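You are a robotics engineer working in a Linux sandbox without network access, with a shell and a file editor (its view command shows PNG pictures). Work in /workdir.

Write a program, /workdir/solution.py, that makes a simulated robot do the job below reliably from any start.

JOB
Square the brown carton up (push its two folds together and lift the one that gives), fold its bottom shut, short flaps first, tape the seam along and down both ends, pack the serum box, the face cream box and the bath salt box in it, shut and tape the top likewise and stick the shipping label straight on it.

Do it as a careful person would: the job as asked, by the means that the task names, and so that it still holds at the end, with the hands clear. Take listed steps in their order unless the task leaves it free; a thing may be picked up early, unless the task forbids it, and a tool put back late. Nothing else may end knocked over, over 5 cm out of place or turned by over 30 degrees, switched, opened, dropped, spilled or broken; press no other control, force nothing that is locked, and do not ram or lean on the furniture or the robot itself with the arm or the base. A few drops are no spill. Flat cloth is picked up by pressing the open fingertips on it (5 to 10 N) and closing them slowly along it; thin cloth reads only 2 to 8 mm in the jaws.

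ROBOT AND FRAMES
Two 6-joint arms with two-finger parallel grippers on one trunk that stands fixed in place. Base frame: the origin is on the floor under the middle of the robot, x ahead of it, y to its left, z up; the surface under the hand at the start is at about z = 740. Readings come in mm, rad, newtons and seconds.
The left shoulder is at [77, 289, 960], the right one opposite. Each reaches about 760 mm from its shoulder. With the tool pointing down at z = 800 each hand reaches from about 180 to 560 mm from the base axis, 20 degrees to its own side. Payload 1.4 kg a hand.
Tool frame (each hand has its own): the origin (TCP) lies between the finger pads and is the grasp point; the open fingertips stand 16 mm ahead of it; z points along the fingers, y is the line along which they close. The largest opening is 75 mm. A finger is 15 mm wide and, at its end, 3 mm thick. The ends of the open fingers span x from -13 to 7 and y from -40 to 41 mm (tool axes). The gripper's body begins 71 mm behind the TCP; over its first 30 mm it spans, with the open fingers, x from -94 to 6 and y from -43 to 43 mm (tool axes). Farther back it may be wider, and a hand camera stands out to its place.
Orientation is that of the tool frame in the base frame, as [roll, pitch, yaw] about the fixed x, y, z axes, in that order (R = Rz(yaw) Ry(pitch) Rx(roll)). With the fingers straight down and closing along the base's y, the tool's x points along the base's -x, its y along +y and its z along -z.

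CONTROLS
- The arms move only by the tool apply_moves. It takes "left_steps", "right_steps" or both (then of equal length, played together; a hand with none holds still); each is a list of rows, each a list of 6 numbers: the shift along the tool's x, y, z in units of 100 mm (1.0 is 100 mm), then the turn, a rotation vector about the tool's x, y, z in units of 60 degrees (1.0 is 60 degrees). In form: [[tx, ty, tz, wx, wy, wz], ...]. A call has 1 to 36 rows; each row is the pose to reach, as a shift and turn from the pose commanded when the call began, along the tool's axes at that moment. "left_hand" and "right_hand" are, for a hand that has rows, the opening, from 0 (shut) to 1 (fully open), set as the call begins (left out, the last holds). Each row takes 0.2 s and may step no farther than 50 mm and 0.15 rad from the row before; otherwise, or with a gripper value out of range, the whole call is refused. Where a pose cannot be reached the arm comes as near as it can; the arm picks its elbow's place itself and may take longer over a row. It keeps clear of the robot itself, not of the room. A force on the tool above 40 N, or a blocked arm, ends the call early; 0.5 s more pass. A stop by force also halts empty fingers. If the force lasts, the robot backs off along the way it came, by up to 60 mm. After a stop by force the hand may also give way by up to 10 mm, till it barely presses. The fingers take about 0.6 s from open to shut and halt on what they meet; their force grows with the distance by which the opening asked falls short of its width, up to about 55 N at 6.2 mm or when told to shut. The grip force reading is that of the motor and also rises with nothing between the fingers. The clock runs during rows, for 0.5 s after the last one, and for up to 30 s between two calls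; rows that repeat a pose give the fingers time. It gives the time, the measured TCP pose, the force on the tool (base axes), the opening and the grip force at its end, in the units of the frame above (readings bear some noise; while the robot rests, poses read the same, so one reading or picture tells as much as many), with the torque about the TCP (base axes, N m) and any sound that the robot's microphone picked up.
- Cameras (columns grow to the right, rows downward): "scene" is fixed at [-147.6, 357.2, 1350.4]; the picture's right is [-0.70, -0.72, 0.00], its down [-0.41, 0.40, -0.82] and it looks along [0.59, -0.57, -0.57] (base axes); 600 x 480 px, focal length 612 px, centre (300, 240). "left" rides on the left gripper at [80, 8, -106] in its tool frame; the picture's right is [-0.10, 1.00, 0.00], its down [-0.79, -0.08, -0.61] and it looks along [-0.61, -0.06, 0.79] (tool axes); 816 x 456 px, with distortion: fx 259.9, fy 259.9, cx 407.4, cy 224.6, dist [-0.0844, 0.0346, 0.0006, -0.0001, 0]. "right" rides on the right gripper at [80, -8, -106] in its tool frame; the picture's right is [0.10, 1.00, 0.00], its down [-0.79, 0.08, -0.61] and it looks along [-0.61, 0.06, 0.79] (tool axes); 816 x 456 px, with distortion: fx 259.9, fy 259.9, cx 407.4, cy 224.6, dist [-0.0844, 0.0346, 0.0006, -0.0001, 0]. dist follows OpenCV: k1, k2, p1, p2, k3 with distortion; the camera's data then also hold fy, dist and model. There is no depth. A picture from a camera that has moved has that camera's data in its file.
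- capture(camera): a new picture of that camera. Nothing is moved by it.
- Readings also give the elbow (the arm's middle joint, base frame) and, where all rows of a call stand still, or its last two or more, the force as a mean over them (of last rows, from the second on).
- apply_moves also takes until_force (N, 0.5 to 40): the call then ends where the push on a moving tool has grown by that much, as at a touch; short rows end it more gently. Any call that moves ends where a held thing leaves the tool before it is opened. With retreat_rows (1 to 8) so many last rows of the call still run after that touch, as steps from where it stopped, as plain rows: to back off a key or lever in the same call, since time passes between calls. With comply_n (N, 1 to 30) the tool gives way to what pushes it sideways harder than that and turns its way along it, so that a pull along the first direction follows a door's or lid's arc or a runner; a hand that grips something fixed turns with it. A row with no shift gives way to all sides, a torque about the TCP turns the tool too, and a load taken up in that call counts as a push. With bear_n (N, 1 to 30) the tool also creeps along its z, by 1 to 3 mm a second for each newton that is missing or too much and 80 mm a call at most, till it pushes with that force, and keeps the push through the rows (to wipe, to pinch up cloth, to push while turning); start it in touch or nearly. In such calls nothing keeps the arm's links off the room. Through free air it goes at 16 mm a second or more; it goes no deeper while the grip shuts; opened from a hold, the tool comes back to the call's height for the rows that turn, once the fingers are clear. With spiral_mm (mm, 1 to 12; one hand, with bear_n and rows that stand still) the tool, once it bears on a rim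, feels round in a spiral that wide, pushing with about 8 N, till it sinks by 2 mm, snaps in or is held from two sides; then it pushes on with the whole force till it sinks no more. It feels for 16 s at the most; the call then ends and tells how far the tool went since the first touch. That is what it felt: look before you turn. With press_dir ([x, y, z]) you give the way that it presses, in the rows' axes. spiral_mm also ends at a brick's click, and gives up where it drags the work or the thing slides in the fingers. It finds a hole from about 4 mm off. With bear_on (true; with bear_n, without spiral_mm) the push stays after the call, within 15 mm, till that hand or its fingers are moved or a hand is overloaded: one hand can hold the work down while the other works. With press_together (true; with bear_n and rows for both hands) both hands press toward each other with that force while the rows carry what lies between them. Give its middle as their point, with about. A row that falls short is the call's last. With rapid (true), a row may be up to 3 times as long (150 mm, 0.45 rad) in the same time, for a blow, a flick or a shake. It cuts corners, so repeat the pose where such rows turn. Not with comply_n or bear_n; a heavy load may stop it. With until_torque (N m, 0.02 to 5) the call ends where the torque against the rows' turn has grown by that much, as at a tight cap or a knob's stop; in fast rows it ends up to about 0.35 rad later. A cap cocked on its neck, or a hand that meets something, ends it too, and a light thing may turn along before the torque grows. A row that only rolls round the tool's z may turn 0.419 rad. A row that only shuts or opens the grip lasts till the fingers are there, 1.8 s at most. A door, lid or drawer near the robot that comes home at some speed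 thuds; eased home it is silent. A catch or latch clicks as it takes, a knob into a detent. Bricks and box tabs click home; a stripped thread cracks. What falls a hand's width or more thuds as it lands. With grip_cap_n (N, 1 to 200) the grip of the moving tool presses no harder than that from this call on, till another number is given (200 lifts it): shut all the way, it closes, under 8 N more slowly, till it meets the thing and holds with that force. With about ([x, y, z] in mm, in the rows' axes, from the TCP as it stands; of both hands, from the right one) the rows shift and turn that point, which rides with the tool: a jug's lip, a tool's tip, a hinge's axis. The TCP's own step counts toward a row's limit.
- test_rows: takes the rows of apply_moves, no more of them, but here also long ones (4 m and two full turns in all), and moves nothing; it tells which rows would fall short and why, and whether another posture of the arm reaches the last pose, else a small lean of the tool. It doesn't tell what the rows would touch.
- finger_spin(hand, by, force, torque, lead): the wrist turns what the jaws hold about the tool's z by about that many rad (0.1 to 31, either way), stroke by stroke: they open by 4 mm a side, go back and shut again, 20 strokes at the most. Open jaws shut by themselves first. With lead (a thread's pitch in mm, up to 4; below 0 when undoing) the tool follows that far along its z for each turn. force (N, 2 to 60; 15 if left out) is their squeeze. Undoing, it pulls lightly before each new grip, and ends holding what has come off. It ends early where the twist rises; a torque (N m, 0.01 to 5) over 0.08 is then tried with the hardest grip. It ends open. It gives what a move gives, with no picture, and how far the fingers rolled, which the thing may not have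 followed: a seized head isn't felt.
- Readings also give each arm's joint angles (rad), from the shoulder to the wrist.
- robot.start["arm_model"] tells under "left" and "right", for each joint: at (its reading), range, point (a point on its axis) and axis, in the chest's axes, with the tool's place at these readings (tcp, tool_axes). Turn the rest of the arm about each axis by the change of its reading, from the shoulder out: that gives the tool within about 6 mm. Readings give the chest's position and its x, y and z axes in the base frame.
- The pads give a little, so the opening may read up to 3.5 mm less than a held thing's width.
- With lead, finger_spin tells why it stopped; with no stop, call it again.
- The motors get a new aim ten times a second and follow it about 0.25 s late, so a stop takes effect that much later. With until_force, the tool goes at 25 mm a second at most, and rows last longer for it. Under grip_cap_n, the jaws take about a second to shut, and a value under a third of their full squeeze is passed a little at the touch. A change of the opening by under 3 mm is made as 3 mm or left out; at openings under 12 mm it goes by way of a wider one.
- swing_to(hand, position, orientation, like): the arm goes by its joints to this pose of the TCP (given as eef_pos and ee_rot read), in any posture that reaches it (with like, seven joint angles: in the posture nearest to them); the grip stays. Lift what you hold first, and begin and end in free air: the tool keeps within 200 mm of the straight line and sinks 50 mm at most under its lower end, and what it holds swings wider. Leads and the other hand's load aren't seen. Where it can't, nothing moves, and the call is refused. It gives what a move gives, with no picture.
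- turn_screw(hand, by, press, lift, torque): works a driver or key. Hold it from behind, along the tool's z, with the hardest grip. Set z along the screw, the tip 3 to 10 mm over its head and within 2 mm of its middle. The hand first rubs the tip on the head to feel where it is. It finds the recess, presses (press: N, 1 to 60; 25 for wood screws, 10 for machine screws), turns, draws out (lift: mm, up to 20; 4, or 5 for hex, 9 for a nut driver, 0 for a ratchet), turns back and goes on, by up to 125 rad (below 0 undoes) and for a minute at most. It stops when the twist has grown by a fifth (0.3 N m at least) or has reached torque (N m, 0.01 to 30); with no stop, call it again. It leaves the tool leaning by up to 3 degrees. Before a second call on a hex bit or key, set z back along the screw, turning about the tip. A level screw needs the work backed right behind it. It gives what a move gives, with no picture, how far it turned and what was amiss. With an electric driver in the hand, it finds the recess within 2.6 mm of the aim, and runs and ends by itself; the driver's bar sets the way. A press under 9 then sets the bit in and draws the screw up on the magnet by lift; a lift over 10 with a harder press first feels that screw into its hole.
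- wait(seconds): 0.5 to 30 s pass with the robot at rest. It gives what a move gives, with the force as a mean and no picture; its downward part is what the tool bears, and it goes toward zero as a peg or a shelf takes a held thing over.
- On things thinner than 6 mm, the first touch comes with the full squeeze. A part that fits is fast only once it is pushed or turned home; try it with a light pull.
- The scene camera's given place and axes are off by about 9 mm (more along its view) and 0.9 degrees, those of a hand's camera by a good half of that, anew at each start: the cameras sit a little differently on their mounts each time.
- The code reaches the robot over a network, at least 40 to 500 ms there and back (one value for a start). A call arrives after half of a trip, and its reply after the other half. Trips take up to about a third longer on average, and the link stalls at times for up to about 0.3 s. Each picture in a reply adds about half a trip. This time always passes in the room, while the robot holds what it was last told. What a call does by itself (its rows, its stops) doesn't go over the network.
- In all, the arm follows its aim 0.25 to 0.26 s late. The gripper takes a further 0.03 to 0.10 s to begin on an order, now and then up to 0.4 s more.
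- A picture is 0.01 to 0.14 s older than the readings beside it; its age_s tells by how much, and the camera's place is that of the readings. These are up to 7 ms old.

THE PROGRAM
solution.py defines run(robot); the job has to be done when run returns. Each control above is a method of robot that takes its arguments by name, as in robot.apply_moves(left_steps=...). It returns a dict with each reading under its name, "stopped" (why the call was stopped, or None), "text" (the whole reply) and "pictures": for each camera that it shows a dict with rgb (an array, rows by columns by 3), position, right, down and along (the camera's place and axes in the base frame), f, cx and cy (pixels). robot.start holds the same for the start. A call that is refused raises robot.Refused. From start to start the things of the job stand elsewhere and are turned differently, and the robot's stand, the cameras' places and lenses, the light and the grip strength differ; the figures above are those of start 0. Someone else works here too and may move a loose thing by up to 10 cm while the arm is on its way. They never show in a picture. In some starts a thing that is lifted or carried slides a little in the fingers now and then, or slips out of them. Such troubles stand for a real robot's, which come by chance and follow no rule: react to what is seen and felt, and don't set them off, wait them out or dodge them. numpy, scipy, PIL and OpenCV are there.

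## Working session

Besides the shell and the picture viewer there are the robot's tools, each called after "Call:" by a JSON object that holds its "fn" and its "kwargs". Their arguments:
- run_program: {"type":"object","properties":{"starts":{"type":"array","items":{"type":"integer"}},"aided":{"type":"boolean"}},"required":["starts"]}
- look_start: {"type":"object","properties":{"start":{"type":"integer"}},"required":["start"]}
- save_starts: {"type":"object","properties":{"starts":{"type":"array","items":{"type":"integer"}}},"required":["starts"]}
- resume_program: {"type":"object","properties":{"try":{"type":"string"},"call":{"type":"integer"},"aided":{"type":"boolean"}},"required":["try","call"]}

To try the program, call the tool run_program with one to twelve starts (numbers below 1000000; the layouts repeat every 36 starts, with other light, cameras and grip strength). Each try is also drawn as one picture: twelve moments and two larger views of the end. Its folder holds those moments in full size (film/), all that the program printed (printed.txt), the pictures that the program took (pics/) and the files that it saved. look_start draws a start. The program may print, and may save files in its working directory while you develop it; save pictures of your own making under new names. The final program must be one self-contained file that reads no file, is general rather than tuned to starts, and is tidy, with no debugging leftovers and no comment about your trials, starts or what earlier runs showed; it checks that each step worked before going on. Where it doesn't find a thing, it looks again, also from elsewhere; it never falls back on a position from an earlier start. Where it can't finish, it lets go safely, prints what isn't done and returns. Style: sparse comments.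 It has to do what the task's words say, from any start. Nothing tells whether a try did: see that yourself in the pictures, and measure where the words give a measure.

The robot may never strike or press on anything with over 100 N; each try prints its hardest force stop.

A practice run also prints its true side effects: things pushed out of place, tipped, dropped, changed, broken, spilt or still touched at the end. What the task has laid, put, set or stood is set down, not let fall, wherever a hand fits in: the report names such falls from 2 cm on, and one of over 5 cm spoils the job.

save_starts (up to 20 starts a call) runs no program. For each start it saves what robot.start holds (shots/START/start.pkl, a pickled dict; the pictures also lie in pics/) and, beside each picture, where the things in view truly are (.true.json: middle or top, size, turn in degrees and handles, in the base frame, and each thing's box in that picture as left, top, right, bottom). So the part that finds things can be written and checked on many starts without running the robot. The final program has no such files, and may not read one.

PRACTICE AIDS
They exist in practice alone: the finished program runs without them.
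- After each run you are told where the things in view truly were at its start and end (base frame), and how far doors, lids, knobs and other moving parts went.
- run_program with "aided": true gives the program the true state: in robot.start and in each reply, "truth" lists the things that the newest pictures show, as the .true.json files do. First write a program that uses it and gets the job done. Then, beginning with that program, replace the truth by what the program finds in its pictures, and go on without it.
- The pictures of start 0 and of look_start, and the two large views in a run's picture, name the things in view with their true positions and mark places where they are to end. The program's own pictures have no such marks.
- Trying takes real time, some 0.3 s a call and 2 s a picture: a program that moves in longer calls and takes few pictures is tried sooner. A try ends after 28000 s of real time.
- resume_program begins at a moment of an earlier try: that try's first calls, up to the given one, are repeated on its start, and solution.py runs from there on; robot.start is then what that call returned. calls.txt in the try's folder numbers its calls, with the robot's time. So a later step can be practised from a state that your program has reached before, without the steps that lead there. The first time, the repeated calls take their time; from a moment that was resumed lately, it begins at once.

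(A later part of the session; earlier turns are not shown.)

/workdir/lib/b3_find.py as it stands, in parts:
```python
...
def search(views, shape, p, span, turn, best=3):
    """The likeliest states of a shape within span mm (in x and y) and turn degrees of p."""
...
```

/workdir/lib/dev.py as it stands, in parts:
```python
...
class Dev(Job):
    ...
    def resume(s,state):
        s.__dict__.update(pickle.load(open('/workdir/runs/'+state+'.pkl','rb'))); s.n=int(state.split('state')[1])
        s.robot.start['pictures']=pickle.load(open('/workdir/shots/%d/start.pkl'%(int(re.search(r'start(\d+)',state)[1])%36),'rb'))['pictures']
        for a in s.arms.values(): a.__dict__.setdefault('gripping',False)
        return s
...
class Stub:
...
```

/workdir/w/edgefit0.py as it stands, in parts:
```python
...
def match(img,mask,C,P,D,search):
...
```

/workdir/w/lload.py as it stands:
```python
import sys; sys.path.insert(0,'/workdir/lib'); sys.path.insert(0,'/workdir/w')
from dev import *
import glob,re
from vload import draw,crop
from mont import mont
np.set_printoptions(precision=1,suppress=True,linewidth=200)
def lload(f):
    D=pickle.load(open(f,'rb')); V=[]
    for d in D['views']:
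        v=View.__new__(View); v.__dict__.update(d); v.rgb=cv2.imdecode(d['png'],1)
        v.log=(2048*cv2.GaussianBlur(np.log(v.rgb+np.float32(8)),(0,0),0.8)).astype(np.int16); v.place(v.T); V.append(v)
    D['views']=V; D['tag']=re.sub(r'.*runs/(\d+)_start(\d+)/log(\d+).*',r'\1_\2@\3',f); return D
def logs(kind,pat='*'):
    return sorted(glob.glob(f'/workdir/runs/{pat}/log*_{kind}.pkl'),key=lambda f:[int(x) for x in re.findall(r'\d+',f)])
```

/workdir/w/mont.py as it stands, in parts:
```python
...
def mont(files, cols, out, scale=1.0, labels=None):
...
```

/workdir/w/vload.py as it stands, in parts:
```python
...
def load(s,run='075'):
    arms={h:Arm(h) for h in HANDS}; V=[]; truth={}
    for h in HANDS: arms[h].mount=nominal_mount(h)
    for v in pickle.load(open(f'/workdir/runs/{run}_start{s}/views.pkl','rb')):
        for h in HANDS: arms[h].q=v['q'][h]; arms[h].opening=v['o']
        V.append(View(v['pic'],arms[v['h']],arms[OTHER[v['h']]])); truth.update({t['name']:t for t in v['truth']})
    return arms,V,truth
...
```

```bash
cd /workdir; cat lib/dev.py; sed -n 1,226p lib/a_geom.py
```

```text
"""Development-only helpers: logging, truth comparison, dry runs."""
import sys, pickle, time, os, zlib
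sys.path.insert(0,'/workdir/w')
from j_job import *
np.set_printoptions(precision=1,suppress=True,linewidth=200)
TRUE={"flat carton":("brown carton",0),"gun":("red tape gun",0),"label":("shipping label",90),**{n:(n,0) for n in SIZES}}
R1=lambda x: np.round(np.asarray(x,float),1).tolist()
R0=lambda x: np.round(np.asarray(x,float)).astype(int).tolist()
class Dev(Job):
    fallback=False; n=0; t=0; G=np.eye(4); truth={}; nview=0
    def __init__(s,robot):
        super().__init__(robot); s.all_truth={t['name']:t for t in robot.start.get('truth',[])}; s.t0=time.time()
    def logged(s,step=None):
        out,sys.stdout=sys.stdout,open('log.txt','w',buffering=1)
        try: (step or s.run)()
        except BaseException:
            import traceback; print(traceback.format_exc())
        finally: sys.stdout=out
        L=[l for l in open('log.txt').read().split('\n') if any(k in l for k in ('failed','RETRY','MOVED','AGAIN','done','Error'))]
        print(f'calls {s.n} t {s.t} truth used',open('log.txt').read().count('TRUTH USED'),*[l.strip()[:70] for l in L[-5:]],sep=' | ')
    def resume(s,state):
        s.__dict__.update(pickle.load(open('/workdir/runs/'+state+'.pkl','rb'))); s.n=int(state.split('state')[1])
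        s.robot.start['pictures']=pickle.load(open('/workdir/shots/%d/start.pkl'%(int(re.search(r'start(\d+)',state)[1])%36),'rb'))['pictures']
        for a in s.arms.values(): a.__dict__.setdefault('gripping',False)
        return s
    def call(s,name,**args):
        r=super().call(name,**args); s.n+=1; s.t=r.get('t',s.t)
        if r.get('truth'): s.truth={**s.truth,**{t['name']:t for t in r['truth']}}; s.all_truth.update(s.truth)
        extra=[l for l in r['text'].split('\n') if l and not l.startswith(('left_','right_','chest','t:','stops so far','stopped')) and 'allow a turn' not in l and name!='capture']
        extra=[e for e in extra if not e.startswith('heard: rip')]
        if r['stopped'] or extra: print('   #',s.n,r['stopped'] or '',*[e[:160] for e in extra],flush=True)
        return r
    def works(s,name,step):
        print(f'[{s.n}] t={s.t} real={time.time()-s.t0:.0f} cpu={time.process_time():.0f}',end=''); s.save(); return super().works(name,step)
    def save(s):
        if not isinstance(s,Dry): pickle.dump({k:v for k,v in s.__dict__.items() if k not in('robot',)},open(f'state{s.n}.pkl','wb'))
    def look(s,*hands):
        s.truth={}; return super().look(*hands)
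    def log(s,kind,views,**more):
        V=[]
        for v in views:
            d=copy.copy(v.__dict__); d['png']=cv2.imencode('.png',d.pop('rgb'))[1]; d.pop('log'); d.pop('free'); V.append(d)
        pickle.dump(dict(kind=kind,views=V,truth=s.truth,G=s.G,things=s.things(),places=s.places,carton=s.carton,**more),open(f'log{s.n}_{kind}.pkl','wb')); s.save()
    def true_place(s,name,truth=None):
        n,d=TRUE[name]; t=(truth or s.truth).get(n)
        if t: return np.r_[put(s.G,t['centre'])[:2],t['yaw']+d+bearing(s.G[:,0])]
    def surveyed(s,found,views):
        N=[n for n in found if s.true_place(n,s.all_truth) is not None and n!='gun' and is_sure(n,*found[n][1:])]
        if len(N)>1:
            A=np.array([s.true_place(n,s.all_truth)[:2] for n in N]); B=np.array([found[n][0][:2] for n in N]); a,b=A-A.mean(0),B-B.mean(0)
            th=np.degrees(np.arctan2((a[:,0]*b[:,1]-a[:,1]*b[:,0]).sum(),(a*b).sum()))
            s.G=pose(np.r_[B.mean(0),0],rot(Z,th))@pose(np.r_[-A.mean(0),0]); print('    gauge',R0(B.mean(0)-A.mean(0)),R1(th),'edge',s.edge)
        for n,f in found.items():
            t=s.true_place(n,s.all_truth); print('   ',n,R0(f[0]),None if t is None else R1(np.r_[(f[0]-t)[:2],wrap(f[0][2]-t[2],SHAPES[n].period)]),np.round(f[1:],2).tolist())
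        s.truth=s.all_truth; s.log('survey',views,edge=s.edge,clutter=s.clutter)
    def spotted(s,name,views,span,turn,p,marks,close=False):
        t=s.true_place(name); s.log('spot',views,name=name,span=span,turn=turn,p=p,marks=marks,true=t); e=None
        if t is not None: e=np.r_[(p-t)[:2],wrap(p[2]-t[2],SHAPES[name].period)]
        print(f'[{s.n}] spot',name,span,R0(p),'err',None if e is None else R0(e),np.round(marks,2).tolist(),flush=True)
        if s.fallback and not close and e is not None and (np.abs(e*[1,1,2]).max()>14 or not is_sure(name,*marks)) and np.abs(t-s.places[name])[:2].max()<span:
            print('    TRUTH USED'); return p-e,(1,99,1)
        return p,marks
    def true_carton(s,c=None):
        c=c or s.carton; T=s.truth; end='bottom' if c.rim>900 else 'top'
        fl={k:T.get(f'brown carton {k} {end} flap') for k in('left','right','front','back')}; fl={k:t for k,t in fl.items() if t}
        lg=[k for k in('front','back') if k in fl]; sh=[k for k in('left','right') if k in fl]
        if not lg or not sh or len(lg)+len(sh)<3: return None
        piv={k:put(s.G,t['pivot']) for k,t in fl.items()}; ax={k:spun(s.G,t['axis']) for k,t in fl.items()}
        mid=np.mean([piv[k] for k in (lg if len(lg)==2 else sh)],0)
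        u=unit(piv['left']-piv['right']) if len(sh)==2 else unit(ax[lg[0]]); u=u*np.sign(u@c.u); yaw=bearing(u); v=heading(yaw+90)
        lying=abs(ax[sh[0]][2])>.3; up=Z if lying else v
        w=unit(piv['front']-piv['back']) if len(lg)==2 else unit(ax[sh[0]]); w=w*np.sign(w@up); shear=np.degrees(np.arcsin(w@u))
        ang=dict(c.angle)
        for k in sh: ang['R' if (piv[k]-mid)@u>0 else 'L']=fl[k]['now']
        for k in lg: ang['B' if (piv[k]-mid)@up>0 else 'F']=fl[k]['now']
        if lying!=isinstance(c,Lying): print('    TRUE lying',lying); return None
        if lying: mid=mid+(50.5 if len(lg)==2 else 46.5)*v-76.7*w
        elif abs(mid[2]-c.rim)>12: print('    TRUE rim',mid[2]); return None
        return np.r_[mid[:2],yaw,shear,[ang[k] for k in 'LRFB']]
    def tracked(s,views,span,turn,fits):
        c,share,count=max(fits,key=lambda f:f[1]); p=c.state; t=s.true_carton(c); k=c
        for k in [f[0] for f in fits if t is None and type(f[0])!=type(c)][:1]: t=s.true_carton(k)
        s.log('track',views,span=span,turn=turn,p=p,marks=(share,count),true=t,found=c,kind_true=k)
        print(f'[{s.n}] t={s.t} track',type(c).__name__,R0(p),'err',None if t is None else R0(p-t),round(share,2),count,len(fits),flush=True)
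        if s.fallback and t is not None and (np.abs((p-t)*[1,1,2,2,.6,.6,.7,.7]).max()>14 or k is not c):
            print('    TRUTH USED'); return k.at(t),1,99
        return c,share,count
    def tape_seen(s,views,seam,ends):
        print(f'[{s.n}] TAPE',np.round([seam,*ends],2).tolist(),flush=True); s.log('tape',views,p=s.carton.state,true=None)
    def confirmed(s,views,p,share,count):
        t=s.true_carton(); s.log('confirm',views,p=p,marks=(share,count),true=t)
        print(f'[{s.n}] confirm',R0((p-s.carton.state)[:3]),round(share,2),count,'true',None if t is None else R0((t-s.carton.state)[:3]),flush=True)
    def held_seen(s,views,seen,p,share,count):
        c=s.carton; keep=dict(s.truth); s.call('capture',camera='scene'); t=s.true_carton(); s.log('held',views,p=p,marks=(share,count),true=t,seen=seen)
        lat=lambda p: R0([(Sealed(p,c.rim).point(u,0)-c.point(u,0))@c.v for u in (-113,113)])
        print(f'[{s.n}] HELD lateral above',lat(seen.state),'seen',lat(p),round(share,2),count,'true',None if t is None else lat(t),flush=True)
    def show(s,tag=''):
        o=f'[{s.n}] t={s.t} {tag}'
        for h,a in s.arms.items():
            o+=f' | {h[0]} p={R0(a.at[:3,3])} e={R0(a.at[:3,3]-a.goal[:3,3])}/{np.degrees(apart(a.at,a.goal)[1]):.0f} W={R0(a.exerted())} o={a.opening}'
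        print(o.replace(', ',','),flush=True)
    def roller(s,tag):
        c=s.carton; d=put(s.right.at,s.right.lever)-c.point(0,0); G=s.right.at@inv(s.grasp)
        print(f'[{s.n}] {tag} roller',round(d@c.u),round(d@c.v),round(d[2]),'beta',round(np.degrees(np.arctan2(-G[2,0],G[:3,0]@c.u))),'skew',round(np.degrees(np.arcsin(G[:3,2]@c.u))),round(np.degrees(np.arcsin(G[2,2]))),'F',R0(s.right.exerted()@np.c_[c.u,c.v,Z]),flush=True)
        if -150<d@c.u<-100 and -60<d[2]<-5 or 100<d@c.u<140 and -50<d[2]<-25:
            s.truth={}
            for cam in ('scene','right'): s.call('capture',camera=cam)
            g=s.truth.get('red tape gun'); t=s.true_carton()
            print('      truly',None if t is None else R0((t-c.state)[:3]),'rim',[x['pivot'][2] for k,x in s.truth.items() if 'flap' in k and ('front' in k or 'back' in k) and x['pivot'][2]>c.rim-20],'gun',g and (R0((put(s.G,g['centre'])-G[:3,3])@G[:3,:3]),g['tilt'],g['foot_top_z']),flush=True)
class Stub:
    class Refused(Exception): pass
    def __init__(s): s.start=pickle.load(open('/workdir/shots/19/start.pkl','rb'))
class Dry(Dev):
    """no robot: the arms arrive where they're told and the things stay as believed"""
    quiet=True
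    def call(s,name,**args):
        s.n+=1
        if name=='apply_moves':
            k=max(len(v) for kk,v in args.items() if kk.endswith('_steps')); s.t=round(s.t+k*.2+.9,1)
            for a in s.arms.values():
                a.q=a.aim; a.opening=a.width
            if s.right.width==0 and s.fake: s.right.opening=s.fake
            if s.left.width==0 and s.fake: s.left.opening=s.fake
        return {'stopped':None,'text':'heard: rip','pictures':{}}
    fake=0
    def pick(s,hand,name,grasp): s.fake=SIZES[name][1]; super().pick(hand,name,grasp); s.fake=0
    def pinch(s,p): s.fake=3; super().pinch(p); s.fake=0
    def take_gun(s,*g): s.fake=22; super().take_gun(*g); s.fake=0
    def look(s,*hands): s.t+=.5*len(hands); s.nview+=len(hands); return []
    def spot(s,*a,**k): return True
    def glimpse(s,n,*h): s.look(*h); return True
    def track(s,*o,**k): s.sight(corners(*s.carton.bulk()[0],22),**k)
    def check_tape(s): s.track(rise=50,swings=(0,100)); s.taped=True; d=(s.right.goal@s.right.mount)[:3,3]-s.carton.point(0,0); print('    eye',R0([d@s.carton.u,d@s.carton.v,d[2]]))
    def track_squared(s): s.track()
    def approach_carton(s,go,hands): go(); s.look(*hands); return s.carton
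    def held_seen(s,*a): pass
    def find_label(s): s.sight(corners(*s.carton.bulk()[0],0),rise=70); s.label_place=np.r_[s.carton.point(0,37)[:2],s.carton.yaw]
    def show(s,tag=''): pass
    def roller(s,tag): pass
    def survey(s):
        D=pickle.load(open(f'/workdir/w/layout{s.layout}.pkl','rb')); s.places=dict(D['T']); s.edge=D['edge']; s.clutter=D['cl']+[box([500,{0:-944,1:-854,9:-794,17:-896,30:-797,32:-860}.get(int(s.layout),-980)-100,900],np.eye(3),[800,100,700])]
        s.places['label'][2]=wrap(s.places['label'][2],180)
        s.travel(UNSEEN,**{h:fk(h,SURVEY[-1]) for h in HANDS})
    def curve(s,*a,**k):
        Q,short=super().curve(*a,**k)
        if short>8: print('    CURVE short',round(float(short)),sys._getframe(2).f_code.co_name,sys._getframe(3).f_code.co_name,sys._getframe(4).f_code.co_name)
        return Q,short
if __name__=='__main__':
    for k in sys.argv[1:]:
        print('######## layout',k); j=Dry(Stub()); j.layout=k; j.run(); print('views',j.nview,'calls',j.n,'t',j.t)
import contextlib
import copy
import itertools
import re

import cv2
import numpy as np
from scipy.optimize import least_squares
from scipy.spatial.transform import Rotation

HANDS = ("left", "right")
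OTHER = {"left": "right", "right": "left"}
SIDE = {"left": 1.0, "right": -1.0}
X, Y, Z = np.eye(3)
TABLE = 740.0


# ---------------------------------------------------------------- geometry

def unit(v):
    v = np.asarray(v, float)
    return v / np.linalg.norm(v, axis=-1, keepdims=True)


def dot(a, b):
    return (a * b).sum(-1)


def rot(axis, deg):
    v = unit(axis) * np.radians(np.asarray(deg, float))[..., None]
    return Rotation.from_rotvec(v.reshape(-1, 3)).as_matrix().reshape(v.shape[:-1] + (3, 3))


def rotvec(R):
    return Rotation.from_matrix(R.reshape(-1, 3, 3)).as_rotvec().reshape(R.shape[:-1])


def pose(p=(0, 0, 0), R=np.eye(3)):
    p, R = np.asarray(p, float), np.asarray(R, float)
    T = np.zeros(np.broadcast_shapes(p.shape[:-1], R.shape[:-2]) + (4, 4))
    T[..., :3, :3], T[..., :3, 3], T[..., 3, 3] = R, p, 1.0
    return T


def inv(T):
    return np.linalg.inv(T)


def put(T, pts):
    return np.asarray(pts, float) @ T[:3, :3].T + T[:3, 3]


def spun(R, v):
    return (R[..., :3, :3] @ np.asarray(v, float)[..., None])[..., 0]


def frame(z, x):
    """Axes with the given z, and x as near to the given one as can be."""
    z = unit(z)
    x = unit(x - z * dot(np.asarray(x, float), z)[..., None])
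    z = np.broadcast_to(z, x.shape)
    return np.stack([x, np.cross(z, x), z], -1)


def heading(deg):
    a = np.radians(deg)
    return np.stack([np.cos(a), np.sin(a), 0.0 * a], -1)


def bearing(v):
    return float(np.degrees(np.arctan2(v[1], v[0])))


def wrap(deg, period=360.0):
    return (deg + period / 2) % period - period / 2


def grid_of(*axes):
    return np.array(list(itertools.product(*axes)), float)


def shifted(T, d):
    return pose(T[..., :3, 3] + d, T[..., :3, :3])


def blend(A, B, s):
    R = A[:3, :3] @ Rotation.from_rotvec(s * rotvec(A[:3, :3].T @ B[:3, :3])).as_matrix()
    return pose(A[:3, 3] + s * (B[:3, 3] - A[:3, 3]), R)


def apart(A, B):
    """Distance and angle between poses."""
    cos = ((A[..., :3, :3] * B[..., :3, :3]).sum((-1, -2)) - 1) / 2
    return np.linalg.norm(B[..., :3, 3] - A[..., :3, 3], axis=-1), np.arccos(np.clip(cos, -1, 1))


def orientations(axis, upto, step=12, rolls=20):
    """Tool orientations whose fingers lie within upto degrees of axis."""
    F = frame(axis, np.array([-1.0, 0.013, -0.7]))
    zs = [F[:, 2]]
    for t in np.radians(np.arange(step, upto + 1, step)):
        a = np.linspace(0, 2 * np.pi, max(4, int(2 * np.pi * np.sin(t) / np.radians(step))), endpoint=False)
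        zs += list(np.c_[np.sin(t) * np.cos(a), np.sin(t) * np.sin(a), np.full(len(a), np.cos(t))] @ F.T)
    return (frame(np.array(zs), F[:, 0] + 0.01)[:, None] @ rot(Z, np.arange(0, 360, rolls))).reshape(-1, 3, 3)


# ---------------------------------------------------------------- the arm

Q_LO = np.array([-2.583, -1.536, 0.035, -1.536, 0.035, -2.059])
Q_HI = np.array([3.019, 2.059, 3.054, 1.536, 3.107, 2.059])
UPPER, FORE, FORE_BEND = 264.0, float(np.hypot(245.0, 60.0)), float(np.arctan2(60.0, 245.0))
WRIST, HAND_LEN, HAND_OFF = 74.0, 166.3, 44.0
TIP = np.array([1.0, 0.0, 16.0])
PALM = 22
TIP_CORNERS = np.array([[x, y, 16.0] for x in (7, -5) for y in (2, -2)])


def root(hand):
    return np.array([60.0, 300.0 * SIDE[hand], 960.0])


def nominal_mount(hand):
    return pose([79.5, 7.7 * SIDE[hand], -106.0], frame([-0.6092, -0.0597 * SIDE[hand], 0.7908], [-0.0975 * SIDE[hand], 0.9952, 0.0]))


def links(hand, q):
    """Points on the six joint axes, the axes, and the tool's pose."""
    s = SIDE[hand]
    q1, q2, q3, q4, q5, q6 = (np.asarray(q)[..., i, None] for i in range(6))
    e = np.cos(q1) * X - s * np.sin(q1) * Y
    n = np.cos(q1) * Y + s * np.sin(q1) * X
    along = lambda a: np.sin(a) * e + np.cos(a) * Z
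    shoulder = root(hand) + 20.0 * e
    elbow = shoulder + UPPER * along(q2)
    wrist = elbow + FORE * along(q2 + q3 - FORE_BEND)
    d = along(q2 + q3 + q4)
    centre = wrist + WRIST * d
    b = s * (q5 - np.pi / 2)
    z, y0 = np.cos(b) * d + np.sin(b) * n, np.cos(b) * n - np.sin(b) * d
    k = np.cross(n, d)
    x = np.cos(q6) * k - s * np.sin(q6) * y0
    T = pose(centre + HAND_LEN * z + HAND_OFF * x, np.stack([x, np.cross(z, x), z], -1))
    points = np.stack([root(hand) + 0 * e, shoulder, elbow, wrist, centre, centre], -2)
    return points, np.stack([-s * Z + 0 * e, n, n, n, -s * k, -s * z], -2), T


def fk(hand, q):
    return links(hand, q)[2]


def ik(hand, T):
    """Joint angles for a tool pose, and the reach to spare in units of 100 mm."""
    s = SIDE[hand]
    x, z = T[..., :3, 0], T[..., :3, 2]
    v = T[..., :3, 3] - HAND_LEN * z - HAND_OFF * x - root(hand)
    yaw = np.arctan2(v[..., 1], v[..., 0])
    e, n = heading(np.degrees(yaw)), heading(np.degrees(yaw) + 90)
    b = np.arcsin(np.clip(dot(z, n), -1, 1))
    a4 = np.arctan2(dot(z, e), z[..., 2]) % (2 * np.pi)
    d = np.sin(a4)[..., None] * e + np.cos(a4)[..., None] * Z
    r, h = dot(v, e) - 20.0 - WRIST * np.sin(a4), v[..., 2] - WRIST * np.cos(a4)
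    reach = np.hypot(r, h)
    bend = np.arccos(np.clip((reach ** 2 - UPPER ** 2 - FORE ** 2) / (2 * UPPER * FORE), -1, 1))
    q2 = np.arctan2(r, h) - np.arctan2(FORE * np.sin(bend), UPPER + FORE * np.cos(bend))
    q3 = bend + FORE_BEND
    y0 = np.cos(b)[..., None] * n - np.sin(b)[..., None] * d
    roll = np.arctan2(dot(x, y0), dot(x, np.cross(y0, z)))
    return np.stack([-s * yaw, q2, q3, a4 - q2 - q3, np.pi / 2 + s * b, -s * roll], -1), (UPPER + FORE - 4.0 - reach) / 100.0


def hand_balls(opening):
    """Spheres (x, y, z, radius) round the hand in its tool frame; the first four are the fingertips, and PALM is the first behind the fingers."""
    finger = [(7, 2, 16), (-5, 2, 16), (7, 6, -10), (-22, 6, -10), (8, 15, -32), (-42, 15, -28), (-66, 20, -39),
              (-92, 24, -45), (8, 25, -60), (-42, 25, -60), (-92, 24, -65)]
    balls = [(x, s * (opening / 2 + y), z, 0) for x, y, z in finger for s in (-1, 1)]
    balls += [(x, y, -85, 15) for x in (-8, -44, -80) for y in (-32, 0, 32)]
    balls += [(-44, 0, -120, 36), (-44, 0, -166, 46), (85, 0, -122, 24), (50, 0, -125, 9), (20, 0, -125, 9)]
    return np.array(balls, float)


def arm_balls(hand, q, carried, base=np.eye(4)):
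    """The spheres that the tool carries, two round the wrist's motor and, last of all, five along the forearm."""
    points, axes, T = links(hand, q)
    k = np.linspace(0, 1, 5)[:, None]
    P = np.concatenate([carried[:, :3] @ np.swapaxes(T[..., :3, :3], -1, -2) + T[..., None, :3, 3],
                        points[..., 4:5, :] + SIDE[hand] * axes[..., 4:5, :] * [[72], [45]],
                        points[..., 3:4, :] * (1 - k) + points[..., 2:3, :] * k], -2)
    radii = np.broadcast_to(np.r_[carried[:, 3], 36, 36, 46, 38, 38, 45, 55][:, None], P.shape[:-1] + (1,))
    return np.concatenate([put(base, P), radii], -1).astype(np.float32)


def box(p, R, half):
    return pose(p, R), np.asarray(half, float)


def corners(T, half, more):
    """Points round a box that is widened by more."""
    return put(T, np.r_[grid_of((-1, 0, 1), (-1, 0, 1), (1,)), grid_of((-1, 1), (-1, 1), (-1,))] * (half + [more, more, 0]))


def box_gap(balls, T, half):
    d = np.abs((balls[..., :3] - T[:3, 3].astype(np.float32)) @ T[:3, :3].astype(np.float32)) - half.astype(np.float32)
    out = np.maximum(d, 0)
    return np.sqrt(np.einsum("...i,...i", out, out)) + np.minimum(np.maximum(np.maximum(d[..., 0], d[..., 1]), d[..., 2]), 0) - balls[..., 3]


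def clearance(balls, boxes):
    gap = np.full(balls.shape[:-2], 200.0)
    for T, half in boxes:
        gap = np.minimum(gap, box_gap(balls, T, half).min(-1))
    return gap


def ball_gap(A, B):
    a, b = A[..., :3] - np.float32([400, 0, 900]), B[..., :3] - np.float32([400, 0, 900])
    d2 = dot(a, a)[..., :, None] + dot(b, b)[..., None, :] - 2 * a @ np.swapaxes(b, -1, -2)
    return (np.sqrt(np.maximum(d2, 0)) - A[..., :, None, 3] - B[..., None, :, 3]).min((-1, -2))


TRUNK = [box([0, 0, z - 200], np.eye(3), [x, 360, 200]) for x, z in ((160, 870), (140, 910))]
TRUNK += [box([60, y, 950], np.eye(3), [75, 60, 60]) for y in (-300, 300)] + [box([-100, 0, 1100], np.eye(3), [110, 190, 400])]
TOP = [box([600, 0, TABLE - 50], np.eye(3), [450, 1200, 50])]


def trunk_gap(balls):
    return clearance(balls[..., :-3, :], TRUNK) - 5
```

```bash
cd /workdir; sed -n 268,274p runs/103_start65/calls.txt | cut -c1-400; ls runs/103_start65/pics | tail -30; cat w/mont.py; cat w/t_conf.py; python - <<'E'
import pickle
d=pickle.load(open('/workdir/runs/103_start65/log283_spot.pkl','rb'))
for k,t in d['truth'].items(): print(k,{a:b for a,b in t.items() if a!='name'})
print(d['things'][:8])
E
```

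```text
268 623.2 s capture
269 624.8 s apply_moves
270 628.1 s apply_moves
271 630.4 s apply_moves
272 631.3 s swing_to
273 632.2 s swing_to
274 633.5 s apply_moves
349_right.json
349_right.png
351_left.json
351_left.png
362_left.json
362_left.png
364_left.json
364_left.png
365_right.json
365_right.png
370_left.json
370_left.png
372_left.json
372_left.png
383_left.json
383_left.png
385_left.json
385_left.png
386_right.json
386_right.png
391_right.json
391_right.png
400_right.json
400_right.png
403_right.json
403_right.png
405_right.json
405_right.png
414_right.json
414_right.png
import sys, numpy as np, cv2
def mont(files, cols, out, scale=1.0, labels=None):
    ims=[cv2.imread(f) if isinstance(f,str) else f for f in files]
    ims=[cv2.resize(i,None,fx=scale,fy=scale,interpolation=cv2.INTER_AREA if scale<1 else cv2.INTER_CUBIC) for i in ims]
    h=max(i.shape[0] for i in ims); w=max(i.shape[1] for i in ims)
    rows=(len(ims)+cols-1)//cols
    M=np.zeros((rows*h,cols*w,3),np.uint8)
    for k,i in enumerate(ims):
        r,c=divmod(k,cols); M[r*h:r*h+i.shape[0],c*w:c*w+i.shape[1]]=i
        if labels: cv2.putText(M,str(labels[k]),(c*w+4,r*h+18),0,0.6,(0,255,0),2)
    cv2.imwrite(out,M)
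if __name__=='__main__':
    out=sys.argv[1]; cols=int(sys.argv[2]); sc=float(sys.argv[3]); fs=sys.argv[4:]
    mont(fs,cols,out,sc,[f.split('/')[-1].split('.')[0] for f in fs])
from lload import *
ims=[];lab=[]
for f in sys.argv[1:]:
    D=lload('/workdir/runs/'+f+'_confirm.pkl'); c=D['carton']; v=D['views'][0]
    im=v.rgb[...,::-1].copy()
    for st,col in ((c.state,(0,0,255)),(D['p'],(0,255,0))):
        for a,b in c.model(st)[0]:
            P=np.linspace(a,b,30); ok=v.shows(P,(),c.model(st)[1])
            for uv in v.project(P[ok]): cv2.circle(im,tuple(uv.astype(int).tolist()),1,col,-1)
    ims.append(im); lab.append(D['tag']); print(D['tag'],c.state,D['p']-c.state,None if D['true'] is None else D['true']-c.state)
mont(ims,2,'a.png',1.0,lab)Traceback (most recent call last):
  File "<stdin>", line 2, in <module>
ModuleNotFoundError: No module named 'b_motion'
```

```bash
cd /workdir/w; cat lload.py; python - <<'E'
from lload import *
ims=[]
for f in ('log263_spot','log283_spot','log278_spot','log333_spot'):
    D=lload('/workdir/runs/103_start65/'+f+'.pkl')
    print(f,{a:b for a,b in D['truth'].get('serum box',{}).items() if a!='name'})
    ims.append(D['views'][0].rgb[...,::-1].copy())
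mont(ims,2,'a.png',1.0)
j=Dev(Stub()).resume('103_start65/state283'); print(j.edge,j.places)
E
```

```text
import sys; sys.path.insert(0,'/workdir/lib'); sys.path.insert(0,'/workdir/w')
from dev import *
import glob,re
from vload import draw,crop
from mont import mont
np.set_printoptions(precision=1,suppress=True,linewidth=200)
def lload(f):
    D=pickle.load(open(f,'rb')); V=[]
    for d in D['views']:
        v=View.__new__(View); v.__dict__.update(d); v.rgb=cv2.imdecode(d['png'],1)
        v.log=(2048*cv2.GaussianBlur(np.log(v.rgb+np.float32(8)),(0,0),0.8)).astype(np.int16); v.place(v.T); V.append(v)
    D['views']=V; D['tag']=re.sub(r'.*runs/(\d+)_start(\d+)/log(\d+).*',r'\1_\2@\3',f); return D
def logs(kind,pat='*'):
    return sorted(glob.glob(f'/workdir/runs/{pat}/log*_{kind}.pkl'),key=lambda f:[int(x) for x in re.findall(r'\d+',f)])
log263_spot {'centre': [233.0, 134.0, 759.0], 'size': [110.0, 38.0, 38.0], 'yaw': -101.0, 'tilt': 0, 'foot_top_z': [740.0, 778.0]}
log283_spot {'centre': [224.0, 137.0, 759.0], 'size': [110.0, 38.0, 38.0], 'yaw': -99.0, 'tilt': 0, 'foot_top_z': [740.0, 778.0]}
log278_spot {'centre': [224.0, 137.0, 759.0], 'size': [110.0, 38.0, 38.0], 'yaw': -99.0, 'tilt': 0, 'foot_top_z': [740.0, 778.0]}
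log333_spot {'centre': [234.0, 136.0, 759.0], 'size': [110.0, 38.0, 38.0], 'yaw': -94.0, 'tilt': 0, 'foot_top_z': [740.0, 778.0]}
182.0 {'label': array([488.8,  -0.9,  14.6]), 'gun': array([ 325.7, -680.5,   20.5]), 'serum box': array([210.5, 136.8,  81.4])}
```

View /workdir/w/a.png

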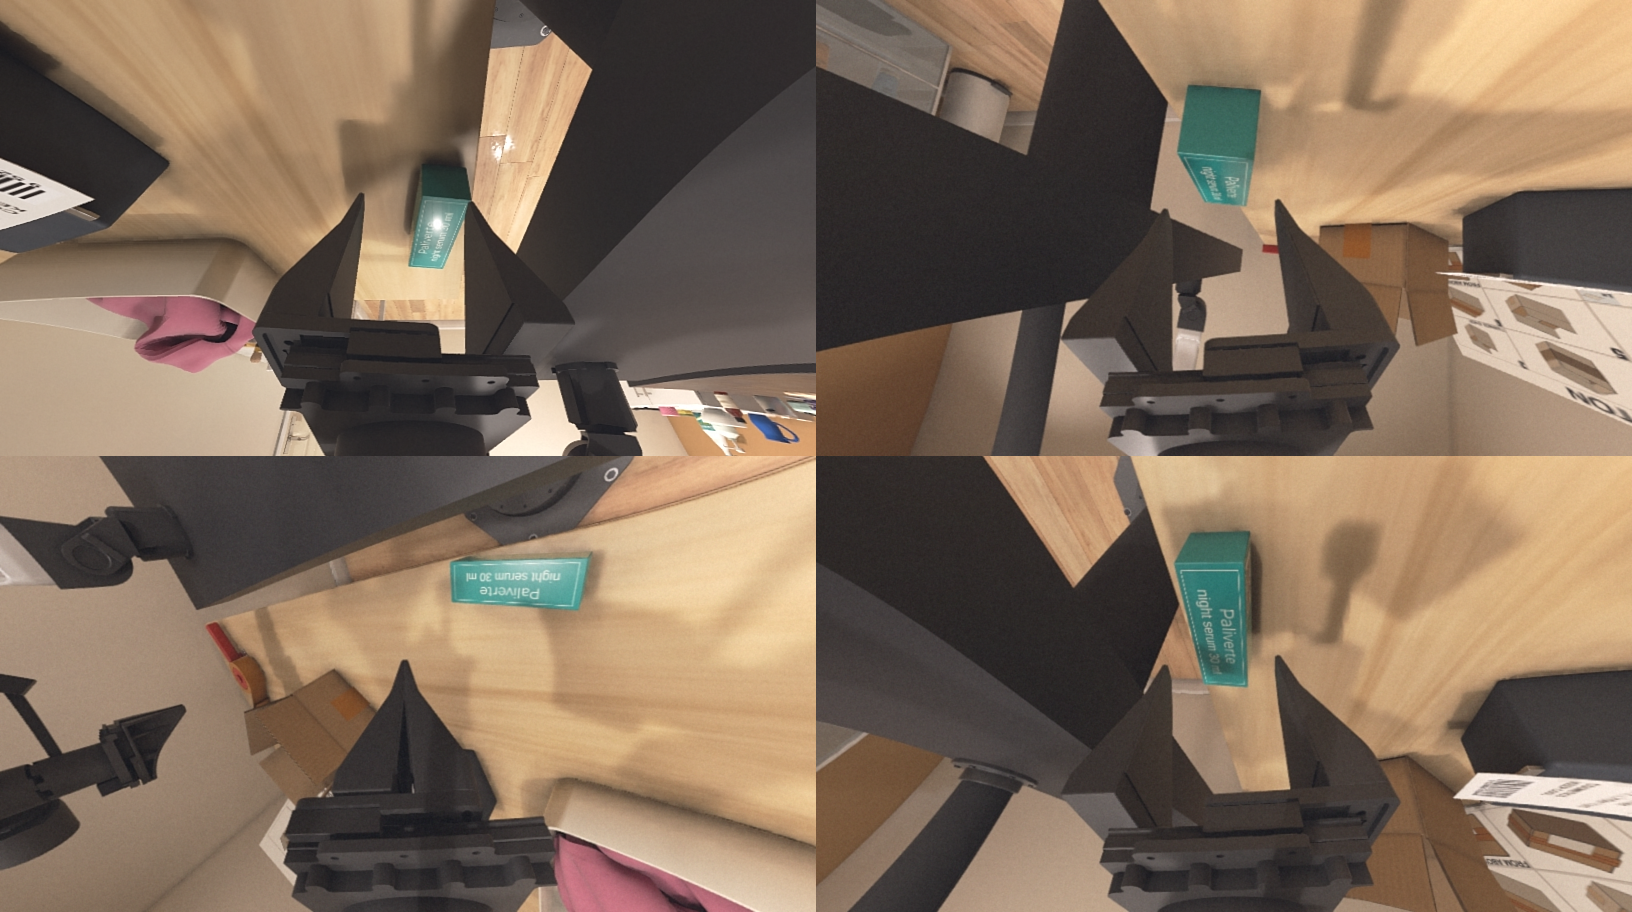

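```bash
cd /workdir; python - <<'E'
import glob,re
W={'serum box':38,'bath salt box':50,'face cream box':56}
rows=[]
for f in sorted(glob.glob('runs/*/log.txt')):
    L=open(f).read().split('\n'); name=None; mode=None
    for i,l in enumerate(L):
        m=re.search(r'spot (.* box) 50',l)
        if m: name=m[1]
        m=re.search(r'restow (.* box) (\w+)',l)
        if m: mode=m[2]
        if re.match(r'\s+pack ',l): mode='pack'
        if ' grip | ' in l and name:
            o=[float(x) for x in re.findall(r'o=([\d.]+)',l)]
            oo=o[0] if mode=='left' else o[1]
            lost=any('held thing' in x for x in L[i+1:i+3])
            rows.append((round(oo-W[name],1),name,mode,lost,f[5:-8]))
rows.sort(reverse=True)
print(len(rows))
for r in rows[:28]: print(r)
print([r for r in rows if r[3]])
import numpy as np
print(np.percentile([r[0] for r in rows],[1,5,25,50,75,90]))
E
```

```text
464
(3.6, 'serum box', 'left', True, '103_start65')
(3.4, 'serum box', 'left', True, '103_start65')
(3.4, 'serum box', 'left', True, '103_start65')
(3.4, 'serum box', 'left', True, '103_start65')
(3.4, 'serum box', 'left', True, '103_start65')
(3.4, 'face cream box', 'right', False, '101_start123')
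(2.1, 'face cream box', 'left', False, '094_start28')
(0.0, 'bath salt box', 'left', False, '080_start30')
(-0.1, 'serum box', 'pack', False, '093_start9')
(-0.1, 'bath salt box', 'left', False, '099_start87')
(-0.2, 'serum box', 'pack', True, '094_start12')
(-0.2, 'serum box', 'pack', False, '103_start46')
(-0.2, 'serum box', 'pack', False, '094_start21')
(-0.2, 'serum box', 'pack', False, '093_start7')
(-0.2, 'serum box', 'pack', False, '093_start58')
(-0.2, 'serum box', 'pack', False, '089_start11')
(-0.2, 'bath salt box', 'pack', False, '101_start148')
(-0.2, 'bath salt box', 'pack', False, '092_start11')
(-0.2, 'bath salt box', 'left', False, '101_start128')
(-0.3, 'serum box', 'pack', False, '103_start113')
(-0.3, 'serum box', 'pack', False, '101_start149')
(-0.3, 'serum box', 'pack', False, '101_start112')
(-0.3, 'serum box', 'pack', False, '099_start87')
(-0.3, 'serum box', 'pack', False, '099_start57')
(-0.3, 'serum box', 'pack', False, '095_start59')
(-0.3, 'serum box', 'pack', False, '095_start5')
(-0.3, 'serum box', 'pack', False, '095_start38')
(-0.3, 'serum box', 'pack', False, '093_start52')
[(3.6, 'serum box', 'left', True, '103_start65'), (3.4, 'serum box', 'left', True, '103_start65'), (3.4, 'serum box', 'left', True, '103_start65'), (3.4, 'serum box', 'left', True, '103_start65'), (3.4, 'serum box', 'left', True, '103_start65'), (-0.2, 'serum box', 'pack', True, '094_start12'), (-0.3, 'bath salt box', 'right', True, '089_start0'), (-0.4, 'serum box', 'left', True, '080_start32'), (-0.5, 'serum box', 'left', True, '093_start58'), (-0.5, 'bath salt box', 'pack', True, '103_start46'), (-0.5, 'bath salt box', 'pack', True, '092_start0'), (-0.5, 'bath salt box', 'pack', True, '080_start32'), (-0.5, 'bath salt box', 'left', True, '092_start32'), (-0.7, 'serum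 box', 'pack', True, '094_start26'), (-0.7, 'bath salt box', 'right', True, '092_start0'), (-0.8, 'bath salt box', 'left', True, '092_start32'), (-0.9, 'bath salt box', 'pack', True, '094_start26'), (-1.4, 'face cream box', 'pack', True, '094_start21'), (-1.6, 'face cream box', 'left', True, '089_start6')]
[-50.     -1.7    -1.225  -0.6    -0.5    -0.3  ]
```

```bash
cd /workdir/w; grep -c nudge ../runs/*/log.txt | grep -v ":0"; python - <<'E'
from lload import *
ims=[]
for f in ('log270_track','log273_confirm','log280_track'):
    D=lload('/workdir/runs/103_start40/'+f+'.pkl')
    print(f)
    for k,t in D['truth'].items():
        if 'carton' in k: print('  ',k,{a:b for a,b in t.items() if a in('centre','pivot','now','yaw','tilt','foot_top_z')})
    ims+=[v.rgb[...,::-1].copy() for v in D['views'][-2:]]
mont(ims,2,'a.png',0.9)
E
cat ../lib/b4_carton.py
```

```text
../runs/099_start101/log.txt:2
../runs/099_start65/log.txt:2
../runs/101_start137/log.txt:2
../runs/103_start137/log.txt:2
../runs/103_start65/log.txt:4
log270_track
   brown carton {'centre': [377.0, -292.0, 866.0], 'yaw': -41.0, 'tilt': 90, 'foot_top_z': [816.0, 917.0]}
   brown carton inside {'yaw': -41.0}
   brown carton left bottom flap {'centre': [373.0, -188.0, 911.0], 'pivot': [345.0, -162.0, 913.0], 'now': 93.1}
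   brown carton back bottom flap {'centre': [457.0, -209.0, 917.0], 'pivot': [482.0, -180.0, 917.0], 'now': 90.4}
   brown carton front bottom flap {'centre': [402.0, -263.0, 917.0], 'pivot': [377.0, -292.0, 917.0], 'now': 90.3}
   brown carton left wall {'centre': [345.0, -162.0, 866.0], 'pivot': [398.0, -109.0, 866.0], 'now': 87.6}
   brown carton right bottom flap {'centre': [486.0, -283.0, 910.0], 'pivot': [514.0, -310.0, 913.0], 'now': 95.4}
   brown carton back wall {'centre': [482.0, -180.0, 866.0], 'pivot': [564.0, -254.0, 866.0], 'now': 92.4}
   brown carton right wall {'centre': [514.0, -309.0, 866.0], 'pivot': [461.0, -363.0, 866.0], 'now': 87.6}
   brown carton left top flap {'centre': [346.0, -163.0, 782.0], 'pivot': [345.0, -162.0, 820.0], 'now': 1.3}
   brown carton back top flap {'centre': [482.0, -180.0, 778.0], 'pivot': [482.0, -180.0, 816.0], 'now': -0.1}
   brown carton front top flap {'centre': [377.0, -291.0, 778.0], 'pivot': [377.0, -292.0, 816.0], 'now': 0.5}
log273_confirm
   brown carton {'centre': [377.0, -292.0, 866.0], 'yaw': -41.0, 'tilt': 90, 'foot_top_z': [816.0, 917.0]}
   brown carton inside {'yaw': -41.0}
   brown carton left wall {'centre': [345.0, -162.0, 866.0], 'pivot': [398.0, -109.0, 866.0], 'now': 87.6}
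   brown carton right wall {'centre': [514.0, -309.0, 866.0], 'pivot': [461.0, -363.0, 866.0], 'now': 87.6}
   brown carton left bottom flap {'centre': [373.0, -188.0, 911.0], 'pivot': [345.0, -162.0, 913.0], 'now': 93.1}
   brown carton left top flap {'centre': [346.0, -163.0, 782.0], 'pivot': [345.0, -162.0, 820.0], 'now': 1.3}
   brown carton right top flap {'centre': [514.0, -310.0, 782.0], 'pivot': [514.0, -310.0, 820.0], 'now': -0.0}
   brown carton right bottom flap {'centre': [486.0, -283.0, 910.0], 'pivot': [514.0, -310.0, 913.0], 'now': 95.4}
   brown carton front bottom flap {'centre': [402.0, -263.0, 917.0], 'pivot': [377.0, -292.0, 917.0], 'now': 90.3}
   brown carton front top flap {'centre': [377.0, -291.0, 778.0], 'pivot': [377.0, -292.0, 816.0], 'now': 0.5}
   brown carton back bottom flap {'centre': [457.0, -209.0, 917.0], 'pivot': [482.0, -180.0, 917.0], 'now': 90.4}
   brown carton back wall {'centre': [482.0, -180.0, 866.0], 'pivot': [564.0, -254.0, 866.0], 'now': 92.4}
log280_track
   brown carton {'centre': [501.0, -296.0, 792.0], 'yaw': -96.0, 'tilt': 90, 'foot_top_z': [742.0, 843.0]}
   brown carton inside {'yaw': -96.0}
   brown carton back top flap {'centre': [348.0, -286.0, 881.0], 'pivot': [348.0, -286.0, 843.0], 'now': 0.7}
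   brown carton right top flap {'centre': [413.0, -402.0, 877.0], 'pivot': [413.0, -402.0, 839.0], 'now': 0.1}
   brown carton left top flap {'centre': [436.0, -181.0, 877.0], 'pivot': [436.0, -180.0, 839.0], 'now': 1.2}
   brown carton back wall {'centre': [348.0, -286.0, 792.0], 'pivot': [338.0, -395.0, 792.0], 'now': 92.3}
   brown carton front top flap {'centre': [501.0, -296.0, 881.0], 'pivot': [501.0, -296.0, 843.0], 'now': 0.3}
   brown carton right wall {'centre': [412.0, -402.0, 792.0], 'pivot': [488.0, -406.0, 792.0], 'now': 87.7}
   brown carton left wall {'centre': [436.0, -180.0, 792.0], 'pivot': [361.0, -177.0, 792.0], 'now': 87.7}
   brown carton back bottom flap {'centre': [386.0, -290.0, 742.0], 'pivot': [348.0, -286.0, 742.0], 'now': 90.4}
   brown carton right bottom flap {'centre': [415.0, -364.0, 748.0], 'pivot': [413.0, -402.0, 746.0], 'now': 93.4}
   brown carton left bottom flap {'centre': [434.0, -218.0, 746.0], 'pivot': [436.0, -180.0, 746.0], 'now': 90.9}
from b3_find import *


# ---------------------------------------------------------------- the carton

ON_FLAPS, ON_BOTTOM = TABLE + 177, TABLE + 103


class Carton:
    """The carton standing on the table. Its upper flaps are L, R (short) and F, B (long); 0 is upright, 90 shut."""

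    period, patches, faint = 180, (), 0.42
    spread = np.array([20.0, 20, 10, 3, 8, 8, 8, 8])

    def __init__(self, place, rim, **angles):
        self.rim, self.state = rim, np.r_[place[:3], 0.0, [angles.get(k, 0.0) for k in "LRFB"]]

    @property
    def state(self):
        return np.r_[self.centre, self.yaw, self.shear, [self.angle[k] for k in "LRFB"]]

    @state.setter
    def state(self, p):
        self.centre, self.yaw, self.shear, self.angle = np.array(p[:2], float), p[2], p[3], dict(zip("LRFB", p[4:]))
        self.u, self.v, self.across = heading(self.yaw), heading(self.yaw + 90), heading(self.yaw + 90 - self.shear)

    def at(self, state):
        other = copy.copy(self)
        other.state = state
        return other

    def variants(self):
        """The carton as it may be if the last step has gone otherwise."""
        usual = np.array([(0, 0, -6, -6), (90, 90, -10, -10), (90, 90, -10, 42), (90, 90, 42, 42)])
        leaning = [self.at(np.r_[self.state[:3], shear, self.state[4:]]) for shear in (0, 13) if self.rim == ON_FLAPS and abs(shear - self.shear) > 6]
        return leaning + [self.at(np.r_[self.state[:3], 0, angles]) for angles in usual if np.abs(angles - self.state[4:]).sum() > 40]

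    def merit(self, views):
        """What speaks for this state, apart from its edges."""
        return 0.0

    def point(self, u, v, up=0.0):
        return np.r_[self.centre, self.rim + up] + u * self.u + v * self.v

    def hinge(self, name):
        """Middle of the hinge, the way out, and half the hinge's length."""
        sign = 1 if name in "RB" else -1
        if name in "LR":
            return self.point(111.7 * sign, 0, -4), sign * heading(self.yaw - self.shear), 73
        return self.point(0, 0) + 76.7 * sign * self.across, sign * self.v, 110

    def flap_axes(self, name, angle):
        """Direction from the hinge to the free edge, and the outer normal."""
        out, a = self.hinge(name)[1], np.radians(np.asarray(angle, float))[..., None]
        return np.cos(a) * Z - np.sin(a) * out, np.cos(a) * out + np.sin(a) * Z

    def flap(self, name, angle=None):
        at, _, half = self.hinge(name)
        d, n = self.flap_axes(name, self.angle[name] if angle is None else angle)
        return box(at + 37.5 * d, frame(n, d), [37.5, half, 2])

    def flap_grasp(self, name, angle, along, radius, skew, flip):
        """Tool poses that pinch a flap; at a skew of 0 they come over its edge, at -90 from its end at L or F."""
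        (d, n), s, side = self.flap_axes(name, angle), np.radians(skew)[:, None], self.u if name in "FB" else self.across
        z = -np.cos(s) * d - np.sin(s) * side
        at = self.hinge(name)[0] + np.multiply.outer(along, side) + np.multiply.outer(radius, d)
        return pose(at, frame(z, flip[:, None] * np.cross(n, z)))

    def wall(self, name):
        at, out, half = self.hinge(name)
        height = (at[2] - TABLE) / 2
        return box(at - height * Z, frame(out, Z), [height, half + 2, 2])

    def parts(self, but=""):
        return [self.wall(k) for k in "LRFB"] + [self.flap(k) for k in "LRFB" if k not in but]

    def bulk(self):
        top = self.rim + 75 * max(np.cos(np.radians(min(self.angle[k], 90))) for k in "LRFB")
        return [box(np.r_[self.centre, (top + TABLE) / 2], rot(Z, self.yaw), [113.5, 78.5, (top - TABLE) / 2])] + \
            [self.flap(k) for k in "LRFB" if self.angle[k] < -4]

    def flap_edges(self, name, angle):
        at, out, half = self.hinge(name)
        d, n = self.flap_axes(name, angle)
        a, b = (at + 0.5 * n + s * (half - 2) * np.cross(Z, out) for s in (-1, 1))
        return [[a + 76 * d, b + 76 * d], [a + 6 * d, a + 76 * d], [b + 6 * d, b + 76 * d], [a + out, b + out]]

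    def model(self, p):
        c = self.at(p)
        edges = [edge for k in "LRFB" for edge in c.flap_edges(k, c.angle[k])[:3 + (self.angle[k] > 25)]]
        feet = np.array([c.point(0, 0, TABLE + 1 - c.rim) + 113 * a * c.u + 78 * b * c.across for a, b in ((1, 1), (1, -1), (-1, -1), (-1, 1))])
        return np.r_[edges, loop(feet), np.stack([feet, feet + (c.rim - TABLE - 4) * Z], 1)], c.parts()


class Sealed(Carton):
    """The standing carton with its upper flaps taped shut."""

    faint = 0.2

    def __init__(self, place, rim):
        super().__init__(place, rim, **dict.fromkeys("LRFB", 90.0))

    def variants(self):
        return []

    def model(self, p):
        edges, solid = block(-113, 113, -78, 78, 1, self.rim - TABLE + 1)
        return carried(placed(p), edges, [solid])

    def merit(self, views):
        return 0.25 * np.nan_to_num(self.tape_shares(views)[0])

    def tape_shares(self, views):
        """How much of the seam, and of the end walls below it, shows the tape's colour; nan where they are not seen."""
        lines = [[self.point(u, 0, 1) for u in range(-100, 101, 10)]]
        lines += [[self.point(114 * s, 0, -down) for down in range(10, 41, 6)] for s in (-1, 1)]
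        shares = []
        for line in lines:
            P, marks = np.array(line)[:, None] + np.array([-62, -50, -6, 0, 6, 50, 62])[:, None] * self.v, np.full(len(line), np.nan)
            for v in views:
                seen, blue = v.shows(P, self.model(self.state)[1]).all(1), v.colours(v.project(P)) @ [-1, 0, 1]
                if np.linalg.norm(v.project(P[0, 3]) - v.project(P[-1, 3])) > 7:
                    marks[seen] = np.fmax(marks, np.sort(blue[:, [0, 1, 5, 6]])[:, 1] - blue[:, 2:5].mean(1) > 0.07)[seen]
            shares.append(np.nanmean(marks) if np.isfinite(marks).sum() > 3 else np.nan)
        return np.array(shares)


class Lying(Carton):
    """The carton on its wall F, with its upper flaps toward the robot. Its centre is that of this wall."""

    def variants(self):
        return [self.at(np.r_[self.state[:3], shear, 0, 0, 0, 0]) for shear in (0, 18, 36, 54) if self.rim == ON_FLAPS and abs(shear - self.shear) > 8]

    def bulk(self):
        depth = self.rim - TABLE - 50.5
        lean = 78 * np.sin(np.radians(self.shear))
        return [box(np.r_[self.centre, TABLE + 79] + (depth - 126) / 2 * self.v + lean * self.u, rot(Z, self.yaw),
                    [113.5 + abs(lean), (depth + 126) / 2, 79])]

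    def model(self, p):
        laid = pose(78.5 * heading(90 - p[3])[[0, 2, 1]], rot(X, 90)) @ pose([0, 0, 50.5 - self.rim])
        return carried(placed(p) @ laid, *super().model(np.r_[0, 0, 0, p[3:]]))


def support(views, edges, solids, others):
    """How much the pictures speak for each of several sets of edges, which are cut up alike."""
    counts = pieces(edges[0])[2]
    P, D = (np.concatenate(part) for part in zip(*(pieces(e, counts)[:2] for e in edges)))
    total = np.zeros(len(P))
    for v in views:
        seen = v.shows(P, others, solids)
        if seen.any():
            at, normal, worth = v.edges_near(P[seen], D[seen], 5)
            miss = dot(v.project(P[seen]) - at, normal) * np.linalg.norm(P[seen] - v.eye, axis=1) / v.K[0, 0]
            total[seen] += np.clip((worth - Carton.faint) / 0.45, 0, 1) * np.exp(-0.5 * (miss / 3) ** 2) - 0.27
    return total.reshape(len(edges), -1).sum(1)


def follow(views, carton, span, turn, others=()):
    """The carton as the pictures show it near its last state, the share of its edges that was found, and their number."""
    refit = lambda c, p, *reaches: fit(views, c.model, p, c.spread, others, reaches, c.faint)
    last, angles = carton.state, np.arange(-34.0, 112, 2)
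    starts = [last] + [p for p, _ in search(views, carton, last, span, turn)]
    carton = carton.at(max((refit(carton, p, 12, 8, 5) for p in starts), key=lambda f: f[1] + carton.at(f[0]).merit(views))[0])
    for k in "FBLR" if type(carton) is Carton else "":
        worth = support(views, np.array([carton.flap_edges(k, a)[:3] for a in angles]), carton.parts(k), others)
        carton.angle[k] = angles[np.argmax(worth - np.minimum(0.1 * np.abs(angles - last[4 + "LRFB".index(k)]), 3))]
    p, share, count = refit(carton, carton.state, 8, 6, 5, 3.5)
    return carton.at(p), share + 0.5 * carton.at(p).merit(views), count
```

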